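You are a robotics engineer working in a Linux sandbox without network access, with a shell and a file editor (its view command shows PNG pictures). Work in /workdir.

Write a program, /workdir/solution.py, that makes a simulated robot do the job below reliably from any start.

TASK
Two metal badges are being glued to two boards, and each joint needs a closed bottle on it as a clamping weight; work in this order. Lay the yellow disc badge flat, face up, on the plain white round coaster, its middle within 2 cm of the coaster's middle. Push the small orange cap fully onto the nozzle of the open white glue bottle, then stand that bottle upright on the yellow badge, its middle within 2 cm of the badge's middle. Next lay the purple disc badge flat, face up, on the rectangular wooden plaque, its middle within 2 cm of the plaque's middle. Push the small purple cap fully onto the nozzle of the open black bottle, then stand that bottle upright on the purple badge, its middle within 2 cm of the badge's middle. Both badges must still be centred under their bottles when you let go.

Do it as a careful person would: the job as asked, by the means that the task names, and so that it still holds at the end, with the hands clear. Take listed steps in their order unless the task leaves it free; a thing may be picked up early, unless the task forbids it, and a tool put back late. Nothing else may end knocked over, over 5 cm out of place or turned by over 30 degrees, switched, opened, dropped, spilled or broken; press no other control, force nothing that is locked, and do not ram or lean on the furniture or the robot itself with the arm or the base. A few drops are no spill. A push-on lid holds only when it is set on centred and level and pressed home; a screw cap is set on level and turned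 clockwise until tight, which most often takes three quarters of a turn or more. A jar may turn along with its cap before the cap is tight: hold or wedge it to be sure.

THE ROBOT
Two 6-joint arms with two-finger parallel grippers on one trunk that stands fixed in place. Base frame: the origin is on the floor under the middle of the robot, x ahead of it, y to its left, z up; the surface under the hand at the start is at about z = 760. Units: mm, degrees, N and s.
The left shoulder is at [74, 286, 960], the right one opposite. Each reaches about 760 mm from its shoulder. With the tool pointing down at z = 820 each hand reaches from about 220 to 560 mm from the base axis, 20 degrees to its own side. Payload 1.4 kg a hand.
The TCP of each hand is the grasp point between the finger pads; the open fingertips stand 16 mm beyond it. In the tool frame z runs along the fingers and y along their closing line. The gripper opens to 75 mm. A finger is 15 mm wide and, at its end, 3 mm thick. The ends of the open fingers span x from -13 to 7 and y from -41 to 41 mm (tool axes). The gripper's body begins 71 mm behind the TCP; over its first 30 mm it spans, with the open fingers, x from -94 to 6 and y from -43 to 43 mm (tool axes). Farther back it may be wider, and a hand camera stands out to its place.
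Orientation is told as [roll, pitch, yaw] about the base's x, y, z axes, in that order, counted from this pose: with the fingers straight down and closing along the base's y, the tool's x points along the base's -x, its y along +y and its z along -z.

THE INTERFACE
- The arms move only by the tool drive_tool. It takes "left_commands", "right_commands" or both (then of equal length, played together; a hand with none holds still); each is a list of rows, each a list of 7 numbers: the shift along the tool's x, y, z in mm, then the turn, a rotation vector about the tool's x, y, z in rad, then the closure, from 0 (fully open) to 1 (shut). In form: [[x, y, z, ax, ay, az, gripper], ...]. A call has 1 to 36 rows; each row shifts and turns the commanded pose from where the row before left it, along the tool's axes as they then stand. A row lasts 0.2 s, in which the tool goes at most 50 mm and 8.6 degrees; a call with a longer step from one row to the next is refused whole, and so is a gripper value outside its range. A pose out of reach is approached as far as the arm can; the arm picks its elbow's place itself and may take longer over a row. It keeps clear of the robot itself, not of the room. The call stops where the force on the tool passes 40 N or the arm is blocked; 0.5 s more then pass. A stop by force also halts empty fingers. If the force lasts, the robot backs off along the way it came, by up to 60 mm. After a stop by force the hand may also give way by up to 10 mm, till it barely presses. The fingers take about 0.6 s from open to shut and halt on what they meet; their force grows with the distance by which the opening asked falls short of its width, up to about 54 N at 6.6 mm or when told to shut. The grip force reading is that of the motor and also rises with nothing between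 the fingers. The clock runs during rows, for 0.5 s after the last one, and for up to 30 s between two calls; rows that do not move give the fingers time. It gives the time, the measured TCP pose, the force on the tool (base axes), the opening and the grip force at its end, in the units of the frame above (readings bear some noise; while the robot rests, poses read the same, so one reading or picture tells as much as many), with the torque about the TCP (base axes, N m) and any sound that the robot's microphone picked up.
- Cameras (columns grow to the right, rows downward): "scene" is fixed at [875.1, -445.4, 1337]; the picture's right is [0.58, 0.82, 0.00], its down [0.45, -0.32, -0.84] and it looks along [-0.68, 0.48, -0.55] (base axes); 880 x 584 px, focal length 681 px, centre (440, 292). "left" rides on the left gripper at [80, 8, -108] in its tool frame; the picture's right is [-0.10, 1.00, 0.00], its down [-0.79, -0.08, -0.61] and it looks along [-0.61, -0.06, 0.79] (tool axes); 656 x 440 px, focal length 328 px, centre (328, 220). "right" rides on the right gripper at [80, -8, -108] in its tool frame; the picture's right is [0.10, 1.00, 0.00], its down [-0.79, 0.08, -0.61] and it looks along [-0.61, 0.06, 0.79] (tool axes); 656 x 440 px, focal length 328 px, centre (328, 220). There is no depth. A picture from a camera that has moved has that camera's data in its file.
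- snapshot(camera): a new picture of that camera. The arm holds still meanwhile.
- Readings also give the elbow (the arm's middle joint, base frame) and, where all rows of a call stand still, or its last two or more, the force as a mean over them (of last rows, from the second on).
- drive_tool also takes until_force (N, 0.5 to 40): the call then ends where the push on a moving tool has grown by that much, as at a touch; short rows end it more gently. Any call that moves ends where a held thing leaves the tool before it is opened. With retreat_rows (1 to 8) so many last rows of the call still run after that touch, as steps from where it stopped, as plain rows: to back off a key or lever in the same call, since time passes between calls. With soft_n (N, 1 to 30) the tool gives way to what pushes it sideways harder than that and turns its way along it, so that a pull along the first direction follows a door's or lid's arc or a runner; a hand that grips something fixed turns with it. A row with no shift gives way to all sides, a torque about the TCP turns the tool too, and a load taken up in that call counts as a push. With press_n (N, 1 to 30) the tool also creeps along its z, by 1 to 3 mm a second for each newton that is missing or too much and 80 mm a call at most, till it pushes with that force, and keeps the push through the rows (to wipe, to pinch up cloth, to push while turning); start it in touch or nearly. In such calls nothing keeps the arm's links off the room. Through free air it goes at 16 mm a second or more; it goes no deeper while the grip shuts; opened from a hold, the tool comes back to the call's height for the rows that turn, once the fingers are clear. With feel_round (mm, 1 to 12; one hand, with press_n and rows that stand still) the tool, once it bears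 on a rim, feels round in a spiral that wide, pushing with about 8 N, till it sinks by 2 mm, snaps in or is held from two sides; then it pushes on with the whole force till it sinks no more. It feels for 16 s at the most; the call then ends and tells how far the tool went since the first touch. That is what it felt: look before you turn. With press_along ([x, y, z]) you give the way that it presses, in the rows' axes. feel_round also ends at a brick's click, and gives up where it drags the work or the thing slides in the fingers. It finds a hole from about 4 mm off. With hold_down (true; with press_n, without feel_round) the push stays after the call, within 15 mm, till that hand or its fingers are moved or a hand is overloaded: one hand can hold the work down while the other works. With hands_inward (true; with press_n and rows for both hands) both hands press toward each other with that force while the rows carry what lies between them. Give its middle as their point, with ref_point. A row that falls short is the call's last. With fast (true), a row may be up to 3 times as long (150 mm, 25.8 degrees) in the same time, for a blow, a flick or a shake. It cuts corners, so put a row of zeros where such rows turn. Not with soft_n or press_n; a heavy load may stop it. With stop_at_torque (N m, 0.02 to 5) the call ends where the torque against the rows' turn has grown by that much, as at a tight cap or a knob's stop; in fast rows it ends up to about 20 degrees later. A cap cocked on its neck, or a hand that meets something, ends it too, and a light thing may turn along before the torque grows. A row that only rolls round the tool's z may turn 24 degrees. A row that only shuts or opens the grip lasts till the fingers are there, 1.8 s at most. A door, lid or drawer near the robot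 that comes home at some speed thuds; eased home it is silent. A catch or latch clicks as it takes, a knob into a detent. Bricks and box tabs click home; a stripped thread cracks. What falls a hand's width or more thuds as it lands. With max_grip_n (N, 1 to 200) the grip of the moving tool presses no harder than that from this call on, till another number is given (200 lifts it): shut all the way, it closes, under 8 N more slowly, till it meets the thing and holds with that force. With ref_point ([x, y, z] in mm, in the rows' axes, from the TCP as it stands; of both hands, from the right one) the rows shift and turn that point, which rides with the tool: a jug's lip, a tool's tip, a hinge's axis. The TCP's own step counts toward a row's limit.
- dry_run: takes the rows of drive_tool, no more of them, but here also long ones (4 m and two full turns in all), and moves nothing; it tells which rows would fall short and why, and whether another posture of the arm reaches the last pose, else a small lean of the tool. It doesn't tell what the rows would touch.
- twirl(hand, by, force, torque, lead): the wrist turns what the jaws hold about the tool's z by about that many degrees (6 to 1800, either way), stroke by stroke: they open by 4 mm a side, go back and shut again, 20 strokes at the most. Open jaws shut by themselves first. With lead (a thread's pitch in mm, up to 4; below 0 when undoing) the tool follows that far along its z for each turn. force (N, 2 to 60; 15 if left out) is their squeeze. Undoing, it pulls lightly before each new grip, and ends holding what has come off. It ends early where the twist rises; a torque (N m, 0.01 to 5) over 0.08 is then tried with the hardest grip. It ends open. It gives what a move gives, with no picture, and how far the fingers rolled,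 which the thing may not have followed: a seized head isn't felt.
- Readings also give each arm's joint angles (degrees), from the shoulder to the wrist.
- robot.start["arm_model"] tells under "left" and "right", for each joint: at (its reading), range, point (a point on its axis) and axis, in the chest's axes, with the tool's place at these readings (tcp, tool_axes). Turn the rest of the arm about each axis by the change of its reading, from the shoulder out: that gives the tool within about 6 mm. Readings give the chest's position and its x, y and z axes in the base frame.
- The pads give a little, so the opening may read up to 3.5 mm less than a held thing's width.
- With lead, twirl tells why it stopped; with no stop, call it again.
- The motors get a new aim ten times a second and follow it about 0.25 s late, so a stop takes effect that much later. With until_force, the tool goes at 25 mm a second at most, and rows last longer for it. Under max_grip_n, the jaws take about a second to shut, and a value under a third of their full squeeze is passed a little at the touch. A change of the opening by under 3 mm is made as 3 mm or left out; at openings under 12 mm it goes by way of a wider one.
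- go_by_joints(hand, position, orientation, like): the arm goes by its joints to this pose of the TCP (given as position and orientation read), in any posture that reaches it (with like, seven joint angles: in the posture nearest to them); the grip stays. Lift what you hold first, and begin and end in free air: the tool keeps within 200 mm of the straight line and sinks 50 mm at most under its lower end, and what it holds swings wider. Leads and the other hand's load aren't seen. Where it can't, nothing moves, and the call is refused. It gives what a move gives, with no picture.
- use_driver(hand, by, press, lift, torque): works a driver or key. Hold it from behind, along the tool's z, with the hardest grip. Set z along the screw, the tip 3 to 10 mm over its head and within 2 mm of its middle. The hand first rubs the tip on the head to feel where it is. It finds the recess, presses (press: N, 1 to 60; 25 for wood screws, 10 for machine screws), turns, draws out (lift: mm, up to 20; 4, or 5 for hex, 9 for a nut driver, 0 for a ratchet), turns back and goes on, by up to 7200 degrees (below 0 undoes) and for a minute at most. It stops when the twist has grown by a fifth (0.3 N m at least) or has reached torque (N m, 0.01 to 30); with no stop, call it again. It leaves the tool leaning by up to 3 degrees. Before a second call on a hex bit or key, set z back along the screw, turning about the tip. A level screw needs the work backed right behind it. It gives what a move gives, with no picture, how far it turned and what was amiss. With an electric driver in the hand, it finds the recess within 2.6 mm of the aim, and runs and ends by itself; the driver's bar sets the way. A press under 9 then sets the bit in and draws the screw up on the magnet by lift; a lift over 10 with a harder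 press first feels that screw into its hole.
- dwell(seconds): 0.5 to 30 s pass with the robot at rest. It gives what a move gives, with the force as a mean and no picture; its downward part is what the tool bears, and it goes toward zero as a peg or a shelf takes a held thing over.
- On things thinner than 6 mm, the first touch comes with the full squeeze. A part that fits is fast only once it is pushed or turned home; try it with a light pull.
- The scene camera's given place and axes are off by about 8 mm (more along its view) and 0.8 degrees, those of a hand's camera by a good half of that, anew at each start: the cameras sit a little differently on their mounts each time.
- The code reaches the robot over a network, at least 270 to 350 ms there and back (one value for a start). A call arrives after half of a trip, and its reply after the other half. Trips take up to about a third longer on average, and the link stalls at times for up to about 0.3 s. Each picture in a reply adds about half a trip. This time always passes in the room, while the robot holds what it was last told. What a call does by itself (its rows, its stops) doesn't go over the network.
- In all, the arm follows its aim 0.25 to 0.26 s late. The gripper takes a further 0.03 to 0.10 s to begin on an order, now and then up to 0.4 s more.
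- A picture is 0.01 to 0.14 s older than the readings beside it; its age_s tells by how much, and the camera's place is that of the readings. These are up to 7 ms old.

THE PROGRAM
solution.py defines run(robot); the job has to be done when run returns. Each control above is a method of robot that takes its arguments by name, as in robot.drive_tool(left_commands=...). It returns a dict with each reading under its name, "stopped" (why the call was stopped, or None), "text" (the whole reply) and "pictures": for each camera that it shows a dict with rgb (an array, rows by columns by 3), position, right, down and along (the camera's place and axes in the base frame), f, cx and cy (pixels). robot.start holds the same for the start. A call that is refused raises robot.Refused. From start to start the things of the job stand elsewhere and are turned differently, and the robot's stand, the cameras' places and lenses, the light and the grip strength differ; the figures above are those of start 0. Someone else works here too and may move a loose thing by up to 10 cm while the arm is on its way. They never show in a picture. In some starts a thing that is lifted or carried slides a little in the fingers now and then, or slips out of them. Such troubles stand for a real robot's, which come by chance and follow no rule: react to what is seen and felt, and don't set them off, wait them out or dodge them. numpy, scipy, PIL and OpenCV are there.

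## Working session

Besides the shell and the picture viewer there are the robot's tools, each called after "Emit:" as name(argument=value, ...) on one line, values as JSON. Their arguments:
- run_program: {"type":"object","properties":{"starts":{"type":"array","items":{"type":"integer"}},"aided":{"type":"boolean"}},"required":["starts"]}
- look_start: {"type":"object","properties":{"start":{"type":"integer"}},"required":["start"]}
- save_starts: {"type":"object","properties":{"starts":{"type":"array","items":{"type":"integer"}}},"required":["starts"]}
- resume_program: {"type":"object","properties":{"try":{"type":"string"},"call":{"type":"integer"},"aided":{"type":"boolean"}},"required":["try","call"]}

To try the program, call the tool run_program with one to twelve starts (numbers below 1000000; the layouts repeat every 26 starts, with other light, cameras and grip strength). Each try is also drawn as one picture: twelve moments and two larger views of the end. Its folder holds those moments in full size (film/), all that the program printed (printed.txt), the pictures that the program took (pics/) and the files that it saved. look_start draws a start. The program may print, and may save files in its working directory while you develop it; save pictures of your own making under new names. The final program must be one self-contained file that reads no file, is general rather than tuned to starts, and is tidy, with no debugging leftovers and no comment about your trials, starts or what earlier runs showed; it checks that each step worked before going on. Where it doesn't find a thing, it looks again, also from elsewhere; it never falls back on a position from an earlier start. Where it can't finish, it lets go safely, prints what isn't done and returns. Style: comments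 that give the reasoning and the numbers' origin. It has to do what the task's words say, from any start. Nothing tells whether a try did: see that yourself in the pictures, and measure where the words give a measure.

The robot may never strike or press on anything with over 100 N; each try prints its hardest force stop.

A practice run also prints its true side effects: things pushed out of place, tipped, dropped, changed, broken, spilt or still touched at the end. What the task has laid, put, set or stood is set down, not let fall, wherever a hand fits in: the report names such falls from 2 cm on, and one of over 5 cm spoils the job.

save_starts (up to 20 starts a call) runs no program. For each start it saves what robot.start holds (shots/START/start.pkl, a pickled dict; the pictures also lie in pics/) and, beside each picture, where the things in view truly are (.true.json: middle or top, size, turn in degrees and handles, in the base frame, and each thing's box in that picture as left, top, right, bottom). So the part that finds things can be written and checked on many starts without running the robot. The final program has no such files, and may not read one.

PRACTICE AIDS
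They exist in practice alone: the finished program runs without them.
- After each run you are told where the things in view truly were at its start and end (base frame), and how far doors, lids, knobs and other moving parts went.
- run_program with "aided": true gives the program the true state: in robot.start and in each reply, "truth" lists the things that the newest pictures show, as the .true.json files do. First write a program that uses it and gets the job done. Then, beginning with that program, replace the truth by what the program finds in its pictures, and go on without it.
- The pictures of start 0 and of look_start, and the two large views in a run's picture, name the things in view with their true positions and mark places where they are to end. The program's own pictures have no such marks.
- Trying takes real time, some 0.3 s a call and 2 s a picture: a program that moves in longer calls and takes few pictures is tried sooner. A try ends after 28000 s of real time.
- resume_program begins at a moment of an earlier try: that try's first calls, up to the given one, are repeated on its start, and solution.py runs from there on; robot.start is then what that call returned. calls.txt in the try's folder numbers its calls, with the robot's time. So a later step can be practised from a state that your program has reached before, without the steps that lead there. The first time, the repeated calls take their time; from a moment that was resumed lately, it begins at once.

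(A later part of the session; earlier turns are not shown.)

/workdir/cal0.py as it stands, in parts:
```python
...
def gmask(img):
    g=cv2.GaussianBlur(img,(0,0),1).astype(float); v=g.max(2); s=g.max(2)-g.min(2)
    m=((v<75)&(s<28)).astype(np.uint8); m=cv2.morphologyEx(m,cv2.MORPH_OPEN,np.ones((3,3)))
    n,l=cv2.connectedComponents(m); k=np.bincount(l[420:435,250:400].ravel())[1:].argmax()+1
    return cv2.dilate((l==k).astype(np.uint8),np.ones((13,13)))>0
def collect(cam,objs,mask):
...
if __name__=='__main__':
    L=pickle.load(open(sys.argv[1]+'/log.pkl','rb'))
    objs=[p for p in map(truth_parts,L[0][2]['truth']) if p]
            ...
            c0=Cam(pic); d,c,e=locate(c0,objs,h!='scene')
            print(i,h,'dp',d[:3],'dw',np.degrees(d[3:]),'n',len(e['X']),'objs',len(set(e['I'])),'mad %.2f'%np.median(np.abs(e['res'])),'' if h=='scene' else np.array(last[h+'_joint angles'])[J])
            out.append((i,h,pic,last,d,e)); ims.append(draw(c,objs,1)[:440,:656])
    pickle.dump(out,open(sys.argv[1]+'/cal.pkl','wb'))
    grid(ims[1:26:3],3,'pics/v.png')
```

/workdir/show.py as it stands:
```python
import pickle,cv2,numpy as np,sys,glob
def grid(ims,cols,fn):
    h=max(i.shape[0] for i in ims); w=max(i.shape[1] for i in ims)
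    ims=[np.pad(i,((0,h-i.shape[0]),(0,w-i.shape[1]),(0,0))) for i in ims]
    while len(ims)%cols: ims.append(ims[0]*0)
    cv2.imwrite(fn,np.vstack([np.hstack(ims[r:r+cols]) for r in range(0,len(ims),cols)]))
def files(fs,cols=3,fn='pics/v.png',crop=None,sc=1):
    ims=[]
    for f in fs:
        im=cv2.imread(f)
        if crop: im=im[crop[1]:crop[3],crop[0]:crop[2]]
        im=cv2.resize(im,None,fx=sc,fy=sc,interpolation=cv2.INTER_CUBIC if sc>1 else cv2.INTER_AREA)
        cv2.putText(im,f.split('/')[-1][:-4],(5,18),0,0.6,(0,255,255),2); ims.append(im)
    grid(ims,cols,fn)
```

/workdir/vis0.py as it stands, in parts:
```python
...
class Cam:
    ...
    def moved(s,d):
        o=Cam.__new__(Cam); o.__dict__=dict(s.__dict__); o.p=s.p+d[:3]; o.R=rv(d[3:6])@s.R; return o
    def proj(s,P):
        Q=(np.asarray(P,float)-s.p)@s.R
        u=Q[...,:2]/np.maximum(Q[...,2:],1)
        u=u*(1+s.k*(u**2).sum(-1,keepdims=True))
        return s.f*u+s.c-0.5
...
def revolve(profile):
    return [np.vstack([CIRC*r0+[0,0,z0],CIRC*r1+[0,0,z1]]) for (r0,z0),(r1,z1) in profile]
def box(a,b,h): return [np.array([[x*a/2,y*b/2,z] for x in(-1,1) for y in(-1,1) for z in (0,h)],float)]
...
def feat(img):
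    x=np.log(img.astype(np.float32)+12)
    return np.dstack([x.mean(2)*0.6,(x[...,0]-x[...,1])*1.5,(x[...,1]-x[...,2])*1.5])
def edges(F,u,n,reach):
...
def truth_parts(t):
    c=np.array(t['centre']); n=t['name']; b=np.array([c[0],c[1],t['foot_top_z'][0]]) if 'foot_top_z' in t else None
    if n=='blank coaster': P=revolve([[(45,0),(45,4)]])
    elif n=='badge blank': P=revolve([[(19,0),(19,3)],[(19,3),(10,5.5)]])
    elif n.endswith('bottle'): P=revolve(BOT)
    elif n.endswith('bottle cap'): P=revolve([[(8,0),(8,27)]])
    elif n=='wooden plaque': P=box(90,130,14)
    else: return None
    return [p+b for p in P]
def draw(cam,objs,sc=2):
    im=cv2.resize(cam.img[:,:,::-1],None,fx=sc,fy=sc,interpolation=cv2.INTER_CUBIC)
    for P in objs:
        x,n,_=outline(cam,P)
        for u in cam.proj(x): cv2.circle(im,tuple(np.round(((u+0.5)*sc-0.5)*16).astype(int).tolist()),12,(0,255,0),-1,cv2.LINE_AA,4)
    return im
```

View /workdir/pics/v.png

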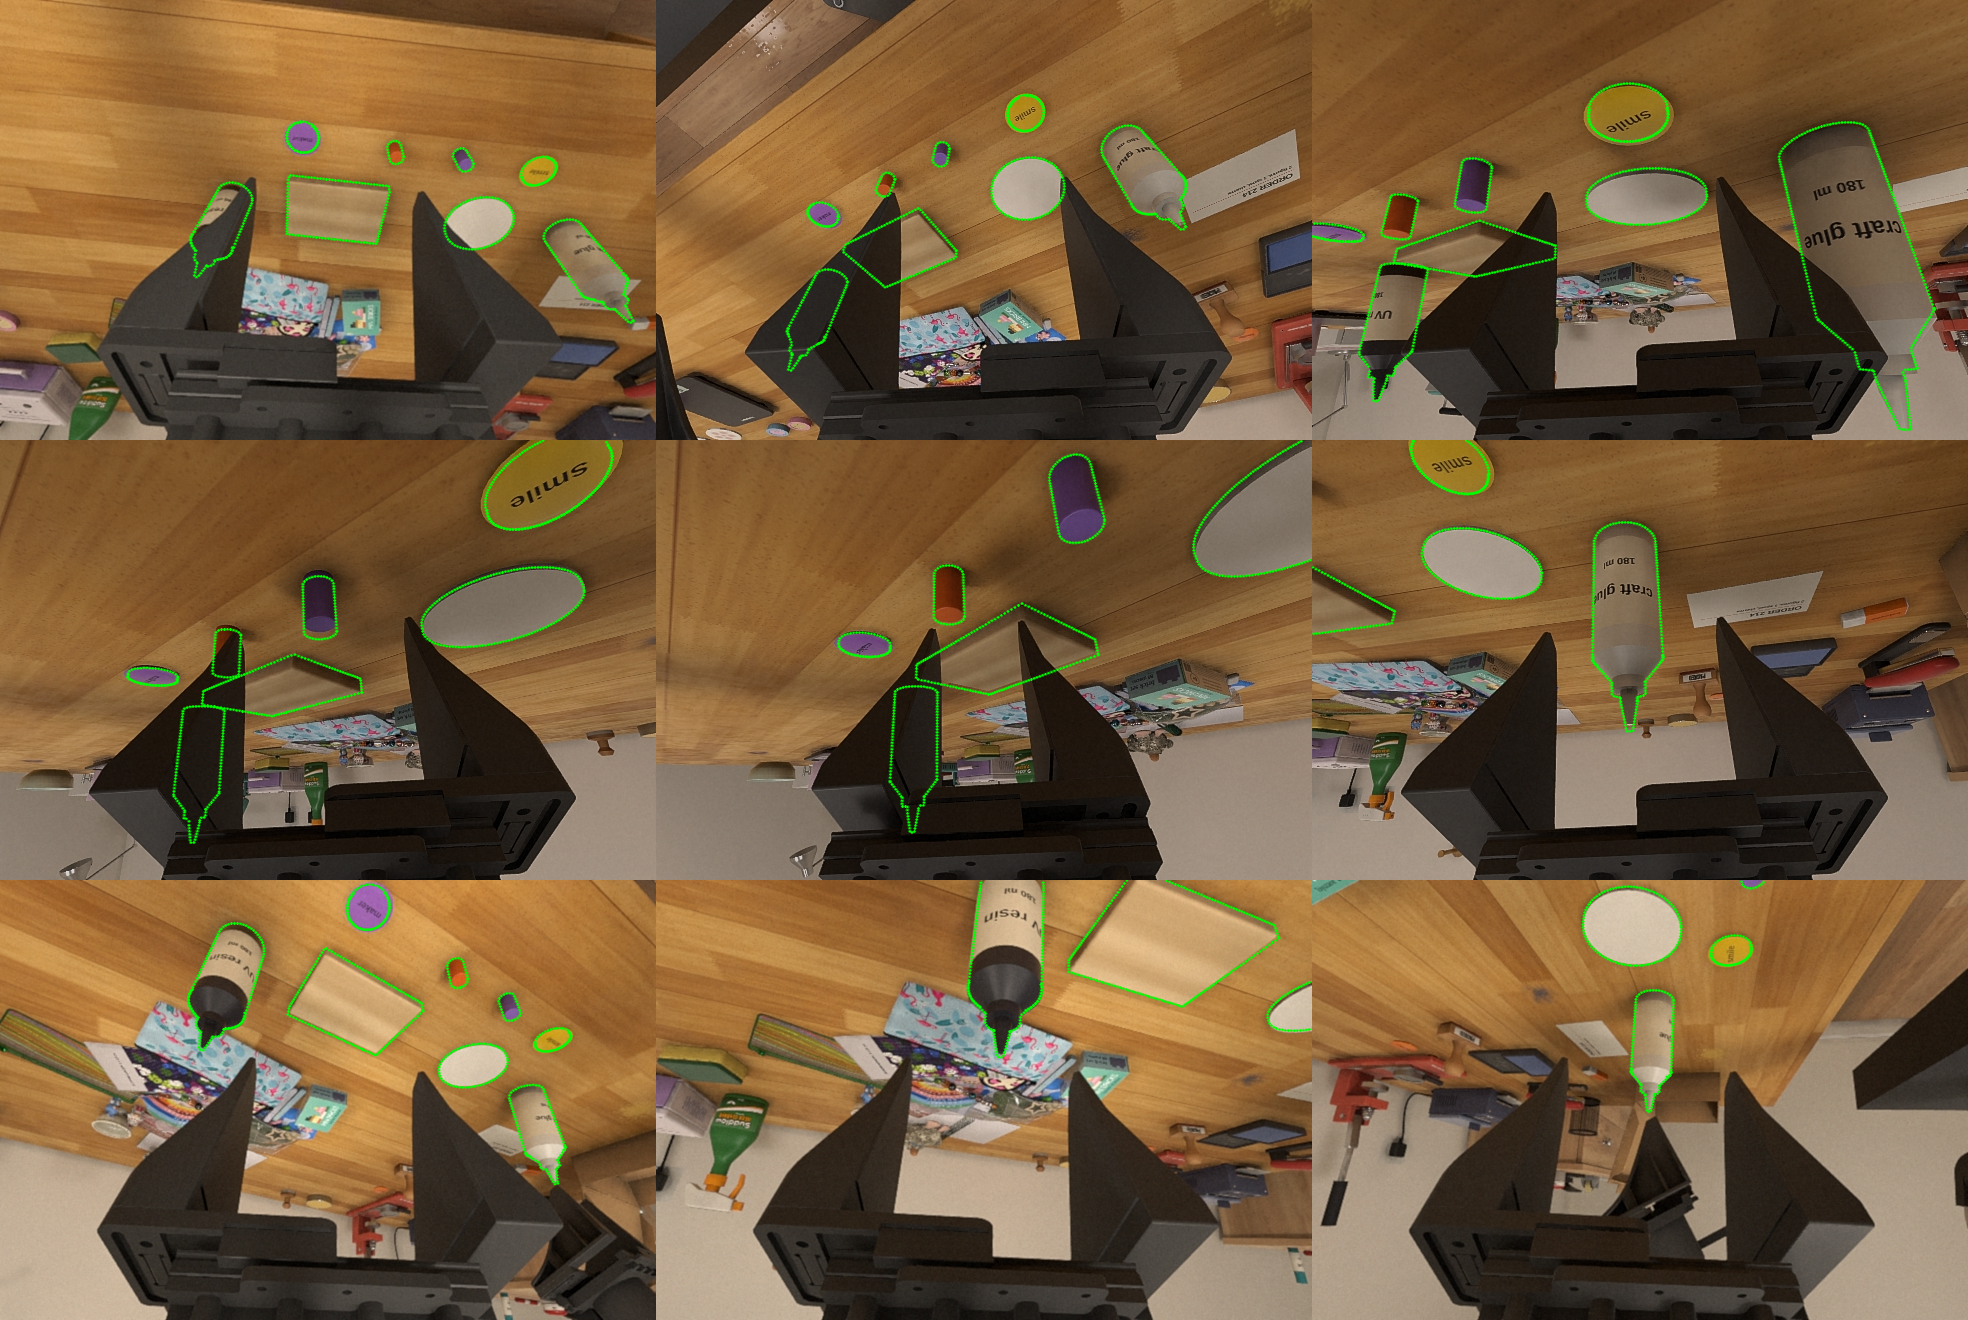

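```bash
cd /workdir; cat > cal1.py <<'E'
from cal0 import *
from scipy.sparse import lil_matrix
run=sys.argv[1]
out=pickle.load(open(run+'/cal.pkl','rb'))
L=pickle.load(open(run+'/log.pkl','rb'))
objs=[p for p in map(truth_parts,L[0][2]['truth']) if p]
res={}
for hand in ('left','right','scene'):
    O=[o for o in out if o[1]==hand]
    C=[Cam(o[2]) for o in O]; Fs=[feat(cv2.GaussianBlur(c.img,(0,0),0.6)) for c in C]; M=[gmask(c.img) if hand!='scene' else np.zeros(c.img.shape[:2],bool) for c in C]
    x=np.r_[0,0,0,0,np.concatenate([o[4] for o in O])]
    def cam(x,i):
        c=C[i].moved(x[4+6*i:10+6*i]); c.f=c.f*(1+x[0]); c.k=x[1]; c.c=c.c+x[2:4]; return c
    for reach in (6,6,4,3,2,2):
        D=[]
        for i in range(len(O)):
            c=cam(x,i); X,N,I=collect(c,objs,M[i]); u=c.proj(X); t,g=edges(Fs[i],u,N,reach); D.append((X,N,u+N*t[:,None],np.clip(g/0.4,0,1),I))
        f=lambda x: np.concatenate([w*((cam(x,i).proj(X)-T)*N).sum(1) for i,(X,N,T,w,I) in enumerate(D)])
        for it in range(4):
            r=f(x); sc=np.r_[1e-4,1e-4,.01,.01,np.tile([.01,.01,.01,1e-5,1e-5,1e-5],len(O))]
            Jm=np.zeros((len(r),len(x))); off=np.r_[0,np.cumsum([len(d[0]) for d in D])]
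            for k in range(10):
                e=np.zeros(len(x))
                if k<4: e[k]=sc[k]; Jm[:,k]=(f(x+e)-r)
                else:
                    e[k::6]=sc[k]; dd=f(x+e)-r
                    for i in range(len(O)): Jm[off[i]:off[i+1],k+6*i]=dd[off[i]:off[i+1]]
            w=1/(1+(r/(reach/5))**2); x=x-sc*np.linalg.solve(Jm.T@(Jm*w[:,None]),Jm.T@(w*r))
    print(hand,'f,k,cx,cy',np.round(x[:4]*[100,100,1,1],2),'mad',np.median(np.abs(f(x))))
    for i,o in enumerate(O):
        d=x[4+6*i:10+6*i]; X,N,T,w,I=D[i]; r=((cam(x,i).proj(X)-T)*N).sum(1)
        print(o[0],'dp',d[:3],'dw',np.degrees(d[3:]),'mad %.2f'%np.median(np.abs(r)),np.array([np.median(r[I==k]) if (I==k).any() else np.nan for k in range(8)]))
    res[hand]=[(o[0],cam(x,i),o[3],x[4+6*i:10+6*i],D[i]) for i,o in enumerate(O)]
pickle.dump(res,open(run+'/cal1.pkl','wb'))
E
python3 cal1.py runs/005_start4
```

```text
left f,k,cx,cy [-0.95  0.75 -0.88 -3.27] mad 0.39403645510403573
0 dp [-3.86  6.13 -5.08] dw [-1.24  0.   -0.  ] mad 0.45 [-0.37 -0.05  0.24 -1.53  0.66  0.17  0.08  0.56]
2 dp [-8.04  4.41 -8.55] dw [-0.58 -0.69  0.06] mad 0.45 [-0.69 -0.13 -0.06 -1.36  0.72  0.23  0.12  0.78]
4 dp [-5.37  3.   -7.77] dw [-0.7  -0.48  0.64] mad 0.31 [-0.63  0.06 -0.06 -0.94  0.21   nan  0.23  0.71]
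6 dp [-6.2   4.95 -6.69] dw [-0.75 -0.67 -0.19] mad 0.47 [-1.33  0.08 -0.09 -1.    0.64 -0.08  0.18  0.58]
8 dp [-4.74  5.6  -6.72] dw [-0.51 -0.58 -0.53] mad 0.59 [-1.2   0.25  0.04 -0.84  1.02  0.25  0.45  0.56]
10 dp [-3.81  6.15 -4.12] dw [-0.52 -0.4  -0.54] mad 0.67 [-1.19 -0.12  0.12 -0.62  0.35  0.14  0.53  0.7 ]
12 dp [-3.66  7.64 -3.83] dw [-1.15 -0.53  0.09] mad 0.78 [-2.05  0.22  0.09 -1.01  1.21  0.58 -0.14  0.54]
14 dp [-5.51  9.37 -9.48] dw [-0.47 -1.17 -0.5 ] mad 0.50 [-0.44  0.29 -0.09 -0.5   0.02   nan  0.1  -0.04]
16 dp [-3.71  9.01 -5.83] dw [-0.18 -0.6  -0.3 ] mad 0.49 [-0.33  0.22   nan -0.59  0.1    nan  0.1  -0.18]
18 dp [-3.62  8.59 -5.95] dw [-0.16 -0.67 -0.2 ] mad 0.63 [-0.13  0.35   nan -0.7   1.51 -0.03  0.18  0.44]
20 dp [-3.57  9.04 -5.89] dw [-0.15 -0.65 -0.29] mad 0.70 [-0.24  0.34   nan -0.61  1.   -0.07  0.21  0.16]
22 dp [ 0.5   7.59 -0.01] dw [ 0.91  0.9  -0.33] mad 0.52 [  nan  0.11   nan -0.61  1.44   nan  0.15  0.75]
24 dp [-10.77   5.02 -12.25] dw [-0.96 -1.55 -0.59] mad 0.51 [-0.55  0.   -0.3    nan  0.7   1.03  0.43  0.69]
26 dp [-7.8   5.31 -9.29] dw [-1.3  -1.12 -0.53] mad 0.40 [  nan  0.3  -0.17   nan  0.15   nan   nan   nan]
28 dp [-7.4   5.2  -9.89] dw [-1.18 -1.44 -0.7 ] mad 0.45 [-0.43  0.69 -0.22   nan  0.41   nan   nan   nan]
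30 dp [-6.26  5.22 -8.6 ] dw [-1.27 -0.93 -0.46] mad 0.39 [  nan  0.31 -0.18   nan  0.18   nan   nan   nan]
32 dp [-5.79  5.14 -7.52] dw [-1.35 -0.72 -0.47] mad 0.38 [  nan  0.17 -0.07   nan  0.44   nan   nan   nan]
right f,k,cx,cy [ 2.41  1.27 -0.33 -5.59] mad 0.3373946554524999
0 dp [-11.6   -5.65  10.9 ] dw [-2.73  0.03  0.04] mad 0.52 [-0.93  0.12 -0.19 -2.01  0.36  0.25  0.19  0.38]
34 dp [-10.3  -11.79   5.42] dw [-2.36  0.85 -0.13] mad 0.83 [-0.43  0.04 -0.27 -1.98  1.27  0.58  0.46  0.54]
36 dp [-21.28  -6.78   1.12] dw [-1.93  0.26 -0.97] mad 0.67 [  nan -0.51   nan -0.06  0.28 -0.11   nan  1.5 ]
38 dp [-17.98  -8.48  -1.67] dw [-1.34  0.21 -0.68] mad 0.64 [  nan -0.85   nan -0.53  0.48  0.03   nan   nan]
40 dp [-18.22  -9.22   0.72] dw [-1.52  0.2  -0.19] mad 0.69 [  nan  0.27   nan   nan  0.17 -0.12   nan   nan]
42 dp [-18.22 -10.83  -0.91] dw [-1.29 -0.25 -0.18] mad 0.52 [  nan  0.97   nan   nan  0.14 -0.1    nan   nan]
44 dp [ -1.82 -10.4   10.65] dw [-4.3   0.95 -1.04] mad 0.30 [-0.51  0.18 -0.22   nan  0.17   nan  0.22  0.  ]
46 dp [  2.92 -12.49   4.28] dw [-4.13  1.14 -1.21] mad 0.30 [-0.44  0.16 -0.23   nan   nan   nan -0.13   nan]
48 dp [  3.12 -12.71   3.42] dw [-4.53  1.06 -1.31] mad 0.25 [ 0.12  0.09 -0.19   nan   nan   nan   nan   nan]
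52 dp [  4.64 -15.1    1.12] dw [-4.32  0.26 -1.68] mad 0.18 [ 0.5   0.    0.27   nan   nan   nan -0.02   nan]
54 dp [  4.56 -15.05   1.19] dw [-4.33  0.24 -1.66] mad 0.16 [ 0.41 -0.    0.34   nan   nan   nan -0.02   nan]
scene f,k,cx,cy [  4.74  -2.51 -20.11  18.12] mad 0.3617915148862717
0 dp [26.01  2.04 16.6 ] dw [-1.19 -0.96  0.6 ] mad 0.42 [-1.39  0.14 -0.17 -0.72  0.93  0.01  0.41  0.88]
55 dp [25.85  5.19 15.91] dw [-1.36 -0.95  0.72] mad 0.44 [-1.45  0.09 -0.18 -0.79  0.8   0.01  0.45  0.89]
```

```bash
cd /workdir; python3 - <<'E'
from show import *
d='runs/005_start4/pics/'
def cr(f,x0,y0,x1,y1,s,g=1):
    im=cv2.imread(d+f)[y0:y1,x0:x1]; im=(255*(im/255.)**g).astype(np.uint8)
    return cv2.resize(im,None,fx=s,fy=s,interpolation=cv2.INTER_CUBIC)
grid([cr('011_left.png',255,75,375,150,5,0.7),cr('021_left.png',110,195,230,270,5,.7),cr('061_right.png',270,90,390,165,5,.7),cr('025_left.png',260,110,460,235,3,.7),cr('046_right.png',400,0,640,150,2.5),cr('025_left.png',360,10,520,110,3.75,.7)],3,'pics/v.png')
E
```

```text
(no output)
```

View /workdir/pics/v.png

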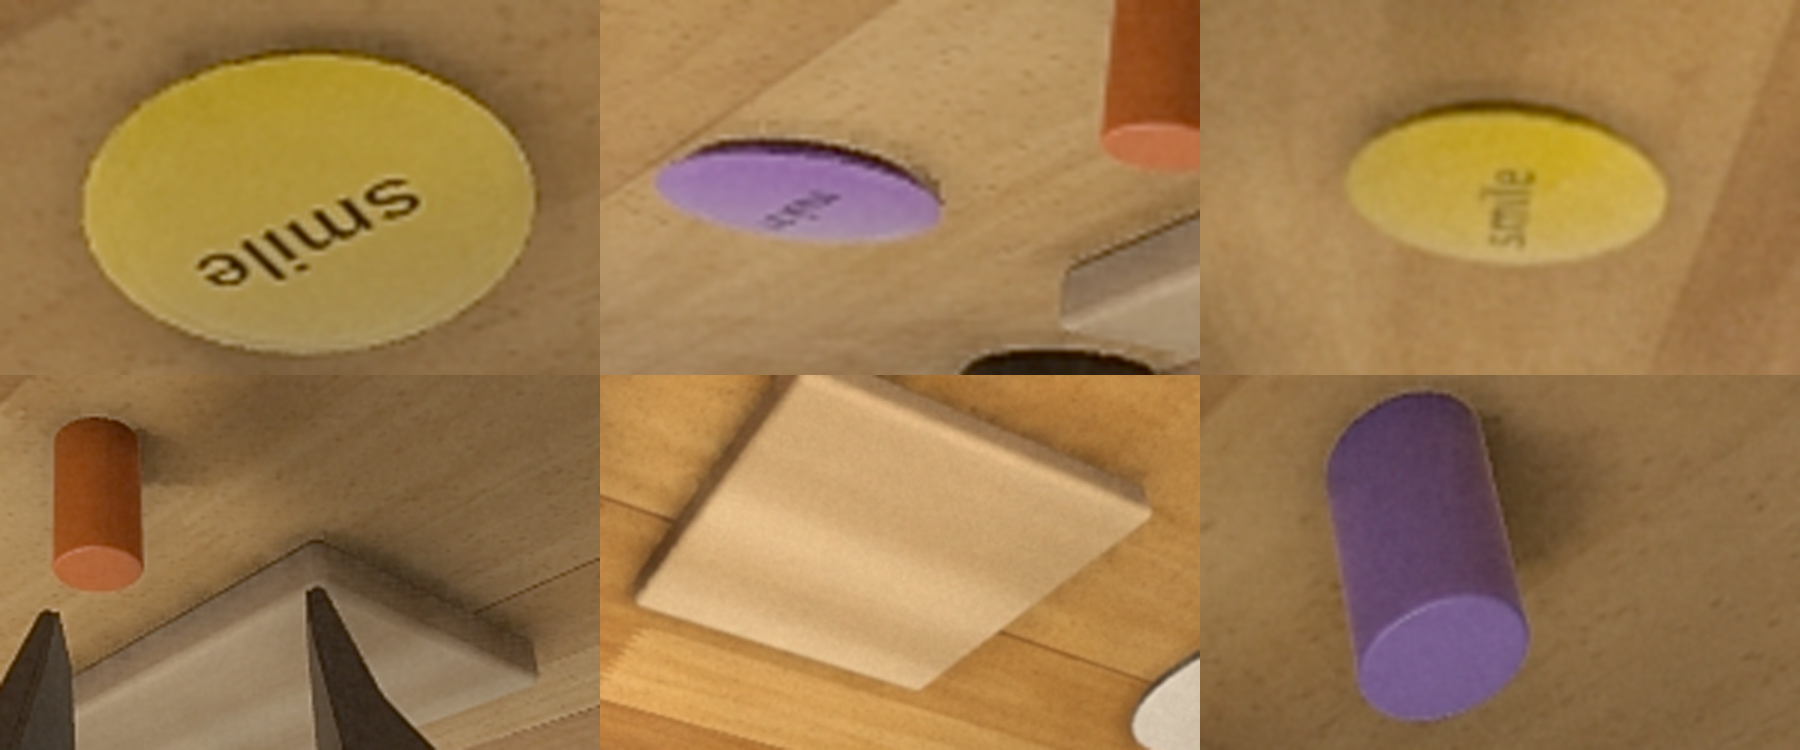

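```bash
cd /workdir; cat > cal2.py <<'E'
from cal0 import *
run=sys.argv[1]
res=pickle.load(open(run+'/cal1.pkl','rb'))
out=pickle.load(open(run+'/cal.pkl','rb'))
L=pickle.load(open(run+'/log.pkl','rb'))
T=[t for t in L[0][2]['truth'] if truth_parts(t)]
names='b_r0 b_r1 b_z1 c_r c_h p_a p_b p_h1 p_c k_r k_h r z1 r2 z2 r3 z3 r4 z4 r5 z5'.split()
s0=np.array([18,19.5,4,45,4,90,130,12,2,8,27,24,96,11,112,11,120,5.5,125,2,144.])
def parts(t,s):
    S=dict(zip(names,s)); c=np.array(t['centre']); n=t['name']; b=np.array([c[0],c[1],760.])
    if n=='blank coaster': P=revolve([[(S['c_r'],0),(S['c_r'],S['c_h'])]])
    elif n=='badge blank': P=[np.vstack(revolve([[(S['b_r0'],0),(S['b_r1'],S['b_z1'])],[(12,5.3),(5,6)]]))]
    elif n.endswith('bottle'): P=revolve([[(S['r'],0),(S['r'],S['z1'])],[(S['r'],S['z1']),(S['r2'],S['z2'])],[(S['r3'],S['z2']),(S['r3'],S['z3'])],[(S['r4'],S['z3']),(S['r4'],S['z4'])],[(S['r4'],S['z4']),(S['r5'],S['z5'])]])
    elif n.endswith('bottle cap'): P=revolve([[(S['k_r'],0),(S['k_r'],S['k_h'])]])
    elif n=='wooden plaque': P=[np.vstack(box(S['p_a'],S['p_b'],S['p_h1'])+box(S['p_a']-2*S['p_c'],S['p_b']-2*S['p_c'],14))]
    return [p+b for p in P]
def support(cam,P,u0,N,part):
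    # distance of the outline along N, by the support function of the convex part
    d=np.zeros(len(u0))
    for k,p in enumerate(P):
        m=part==k
        if m.any(): d[m]=(cam.proj(p)@N[m].T).max(0)-(u0[m]*N[m]).sum(1)
    return d
O=[o for o in out if o[1]!='scene']
C=[Cam(o[2]) for o in O]; Fs=[feat(cv2.GaussianBlur(c.img,(0,0),0.6)) for c in C]; M=[gmask(c.img) for c in C]
ns=len(s0); nk=4; ng=ns+2*nk
x=np.r_[s0,np.zeros(2*nk),np.concatenate([o[4] for o in O])]
FREE=int(sys.argv[2])
def cam(x,i):
    c=C[i].moved(x[ng+6*i:ng+6+6*i]); k=x[ns+nk*(O[i][1]=='right'):][:nk]; c.f=c.f*(1+k[0]); c.k=k[1]; c.c=c.c+k[2:4]; return c
for reach in (6,6,4,4,3,3,2,2,2):
    D=[]; objs=[parts(t,x[:ns]) for t in T]
    for i in range(len(O)):
        c=cam(x,i); X,N,I=collect(c,objs,M[i]); u=c.proj(X); t,g=edges(Fs[i],u,N,reach); 
        part=np.zeros(len(X),int)
        for k in set(I):
            m=I==k; part[m]=np.argmin([np.abs((c.proj(p)@N[m].T).max(0)-(u[m]*N[m]).sum(1))+10*(np.abs(X[m,2]-np.clip(X[m,2],p[:,2].min(),p[:,2].max()))>0.01) for p in objs[k]],0)
        D.append((X,N,u+N*t[:,None],np.clip(g/0.4,0,1),I,part))
    def f(x):
        objs=[parts(t,x[:ns]) for t in T]; R=[]
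        for i,(X,N,U,w,I,part) in enumerate(D):
            r=np.zeros(len(X)); c=cam(x,i)
            for k in set(I): m=I==k; r[m]=support(c,objs[k],U[m],N[m],part[m])
            R.append(r*w)
        return np.concatenate(R)
    for it in range(2):
        r=f(x); sc=np.r_[np.full(ns,.01),np.tile([1e-4,1e-4,.01,.01],2),np.tile([.01,.01,.01,1e-5,1e-5,1e-5],len(O))]
        Jm=np.zeros((len(r),len(x))); off=np.r_[0,np.cumsum([len(d[0]) for d in D])]
        for k in range(ng+6):
            e=np.zeros(len(x))
            if k<ng:
                if k>=ns and (k-ns)%nk>=FREE: continue
                e[k]=sc[k]; Jm[:,k]=(f(x+e)-r)
            else:
                e[k::6]=sc[k]; dd=f(x+e)-r
                for i in range(len(O)): Jm[off[i]:off[i+1],k+6*i]=dd[off[i]:off[i+1]]
        w=1/(1+(r/(reach/5))**2); x=x-sc*np.linalg.solve(Jm.T@(Jm*w[:,None])+1e-4*np.eye(len(x)),Jm.T@(w*r))
print(dict(zip(names,np.round(x[:ns],2).tolist())),x[ns:ng]*np.tile([100,100,1,1],2),'mad',np.median(np.abs(f(x))))
r=f(x); R=[]
for i,o in enumerate(O):
    d=x[ng+6*i:ng+6+6*i]; rr=r[off[i]:off[i+1]]; I=D[i][4]
    print(o[0],o[1],'dp',d[:3],'dw',np.degrees(d[3:]),'mad %.2f'%np.median(np.abs(rr)),np.array([np.median(np.abs(rr[I==k])) if (I==k).any() else np.nan for k in range(8)]))
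    R.append((o[0],o[1],cam(x,i),o[3],d,C[i]))
pickle.dump(R,open(run+'/cal2.pkl','wb'))
objs=[parts(t,x[:ns]) for t in T]
grid([draw(cam(x,i),objs,1.5) for i in (6,10,12,21)],2,'pics/v.png')
E
time python3 cal2.py runs/005_start4 4 | head -1;  python3 cal2.py runs/005_start4 2 | head -1; python3 cal2.py runs/005_start4 0
```

```text
{'b_r0': 19.58, 'b_r1': 21.65, 'b_z1': 3.01, 'c_r': 45.26, 'c_h': 3.02, 'p_a': 88.27, 'p_b': 128.71, 'p_h1': 12.22, 'p_c': 4.91, 'k_r': 7.84, 'k_h': 25.48, 'r': 24.23, 'z1': 97.99, 'r2': 11.53, 'z2': 112.27, 'r3': 11.12, 'z3': 120.08, 'r4': 5.58, 'z4': 128.52, 'r5': 1.93, 'z5': 142.12} [-0.26 -0.15 -0.65  3.87  0.59  0.86 -1.01  3.7 ] mad 0.2590331220087255
{'b_r0': 20.08, 'b_r1': 21.59, 'b_z1': 2.7, 'c_r': 45.13, 'c_h': 3.41, 'p_a': 88.44, 'p_b': 128.25, 'p_h1': 12.54, 'p_c': 3.62, 'k_r': 7.85, 'k_h': 24.97, 'r': 24.25, 'z1': 97.32, 'r2': 11.18, 'z2': 113.22, 'r3': 11.12, 'z3': 119.44, 'r4': 5.6, 'z4': 127.75, 'r5': 1.9, 'z5': 141.28} [-0.57 -0.21  0.    0.   -0.01  0.86  0.    0.  ] mad 0.2638174604411416
{'b_r0': 20.17, 'b_r1': 21.56, 'b_z1': 2.66, 'c_r': 45.12, 'c_h': 3.43, 'p_a': 88.52, 'p_b': 127.94, 'p_h1': 12.52, 'p_c': 3.65, 'k_r': 7.85, 'k_h': 24.96, 'r': 24.24, 'z1': 97.35, 'r2': 11.36, 'z2': 112.8, 'r3': 11.14, 'z3': 119.44, 'r4': 5.61, 'z4': 127.8, 'r5': 2.01, 'z5': 141.18} [0. 0. 0. 0. 0. 0. 0. 0.] mad 0.27929201548249694
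0 right dp [-2.69 -1.98  3.33] dw [-2.82 -0.46 -0.3 ] mad 0.24 [0.49 0.17 0.24 0.34 0.14 0.29 0.33 0.35]
0 left dp [-4.03  3.65  0.51] dw [-0.83 -0.14  0.28] mad 0.26 [0.43 0.14 0.3  0.24 0.21 0.5  0.31 0.27]
2 left dp [-6.82  5.42 -3.33] dw [-0.71 -0.48  0.09] mad 0.21 [0.43 0.16 0.19 0.12 0.12 0.51 0.32 0.42]
4 left dp [-5.78  4.07 -2.33] dw [-0.76 -0.64  0.48] mad 0.21 [0.43 0.16 0.16 0.19 0.2   nan 0.3  0.38]
6 left dp [-5.98  4.99 -2.66] dw [-0.85 -0.66 -0.02] mad 0.28 [0.47 0.27 0.28 0.15 0.1  0.16 0.39 0.52]
8 left dp [-4.72  6.26 -3.02] dw [-0.63 -0.43 -0.48] mad 0.25 [0.3  0.25 0.24 0.17 0.38 0.18 0.18 0.36]
10 left dp [-4.29  6.31 -1.77] dw [-0.57 -0.48 -0.45] mad 0.24 [0.17 0.35 0.21 0.2  0.89 0.13 0.32 0.4 ]
12 left dp [-4.09  6.5  -1.52] dw [-1.01 -0.8   0.38] mad 0.43 [0.43 0.41 0.46 0.25 0.18 0.46 0.72 0.51]
14 left dp [-3.75  9.2  -5.08] dw [-0.64 -0.71 -0.39] mad 0.37 [0.53 0.46 0.26 0.16 0.39  nan 0.47 0.63]
16 left dp [-2.27  9.05 -2.32] dw [-0.32 -0.26 -0.36] mad 0.20 [0.13 0.5   nan 0.16 0.2   nan 0.14 0.37]
18 left dp [-2.15  8.84 -2.36] dw [-0.28 -0.3  -0.32] mad 0.24 [0.15 0.26  nan 0.23 0.88 0.2  0.23 0.36]
20 left dp [-2.09  8.93 -2.25] dw [-0.27 -0.27 -0.32] mad 0.25 [0.17 0.33  nan 0.22 0.87 0.19 0.25 0.39]
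22 left dp [-0.25  8.91 -0.75] dw [ 0.26  0.25 -0.25] mad 0.40 [ nan 0.27  nan 0.23 0.52  nan 0.55 0.57]
24 left dp [-10.18   4.01  -6.63] dw [-0.75 -1.17 -0.33] mad 0.29 [0.79 0.24 0.18  nan 0.26 0.37 0.88 1.  ]
26 left dp [-10.2    4.7   -3.99] dw [-0.95 -1.14 -0.37] mad 0.26 [ nan 0.28 0.28  nan 0.13  nan  nan  nan]
28 left dp [-9.05  5.27 -5.22] dw [-1.05 -1.29 -0.53] mad 0.26 [0.57 0.35 0.19  nan 0.22  nan  nan  nan]
30 left dp [-8.44  5.18 -3.56] dw [-1.   -0.96 -0.4 ] mad 0.17 [ nan 0.17 0.19  nan 0.11  nan  nan  nan]
32 left dp [-7.78  5.15 -2.83] dw [-1.04 -0.78 -0.43] mad 0.14 [ nan 0.15 0.15  nan 0.1   nan  nan  nan]
34 right dp [-3.99 -5.44  4.9 ] dw [-2.27  0.5  -0.62] mad 0.32 [0.47 0.16 0.5  0.33 0.13 0.53 0.22 0.22]
36 right dp [-11.37  -3.94  -1.35] dw [-1.74 -0.12 -0.83] mad 0.44 [ nan 0.48  nan 0.55 0.26 0.57  nan 1.93]
38 right dp [-10.69  -2.95  -0.76] dw [-1.41  0.28 -1.36] mad 0.39 [ nan 1.02  nan 0.16 0.25 0.56  nan  nan]
40 right dp [-10.28  -4.83  -2.17] dw [-1.5  -0.26 -0.41] mad 0.40 [ nan 0.47  nan  nan 0.34 0.49  nan  nan]
42 right dp [-10.88  -6.14  -2.16] dw [-1.51 -0.59 -0.48] mad 0.54 [ nan 1.11  nan  nan 0.4  0.72  nan  nan]
44 right dp [ 0.9  -9.86  3.89] dw [-2.61  0.67 -1.08] mad 0.26 [0.51 0.31 0.36  nan 0.08  nan 0.23 0.5 ]
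46 right dp [  5.02 -10.18  -0.51] dw [-2.52  1.02 -0.96] mad 0.29 [0.37 0.26 0.27  nan  nan  nan 1.47  nan]
48 right dp [  4.45 -10.5    0.91] dw [-3.14  1.07 -1.1 ] mad 0.22 [0.34 0.22 0.19  nan  nan  nan  nan  nan]
52 right dp [  5.02 -12.48  -0.39] dw [-3.29  0.11 -1.18] mad 0.24 [0.17 0.29 0.2   nan  nan  nan 0.43  nan]
54 right dp [  4.88 -12.46  -0.43] dw [-3.29  0.06 -1.16] mad 0.28 [0.18 0.31 0.25  nan  nan  nan 0.5   nan]
real	0m17.929s
user	0m19.672s
sys	0m0.466s
```

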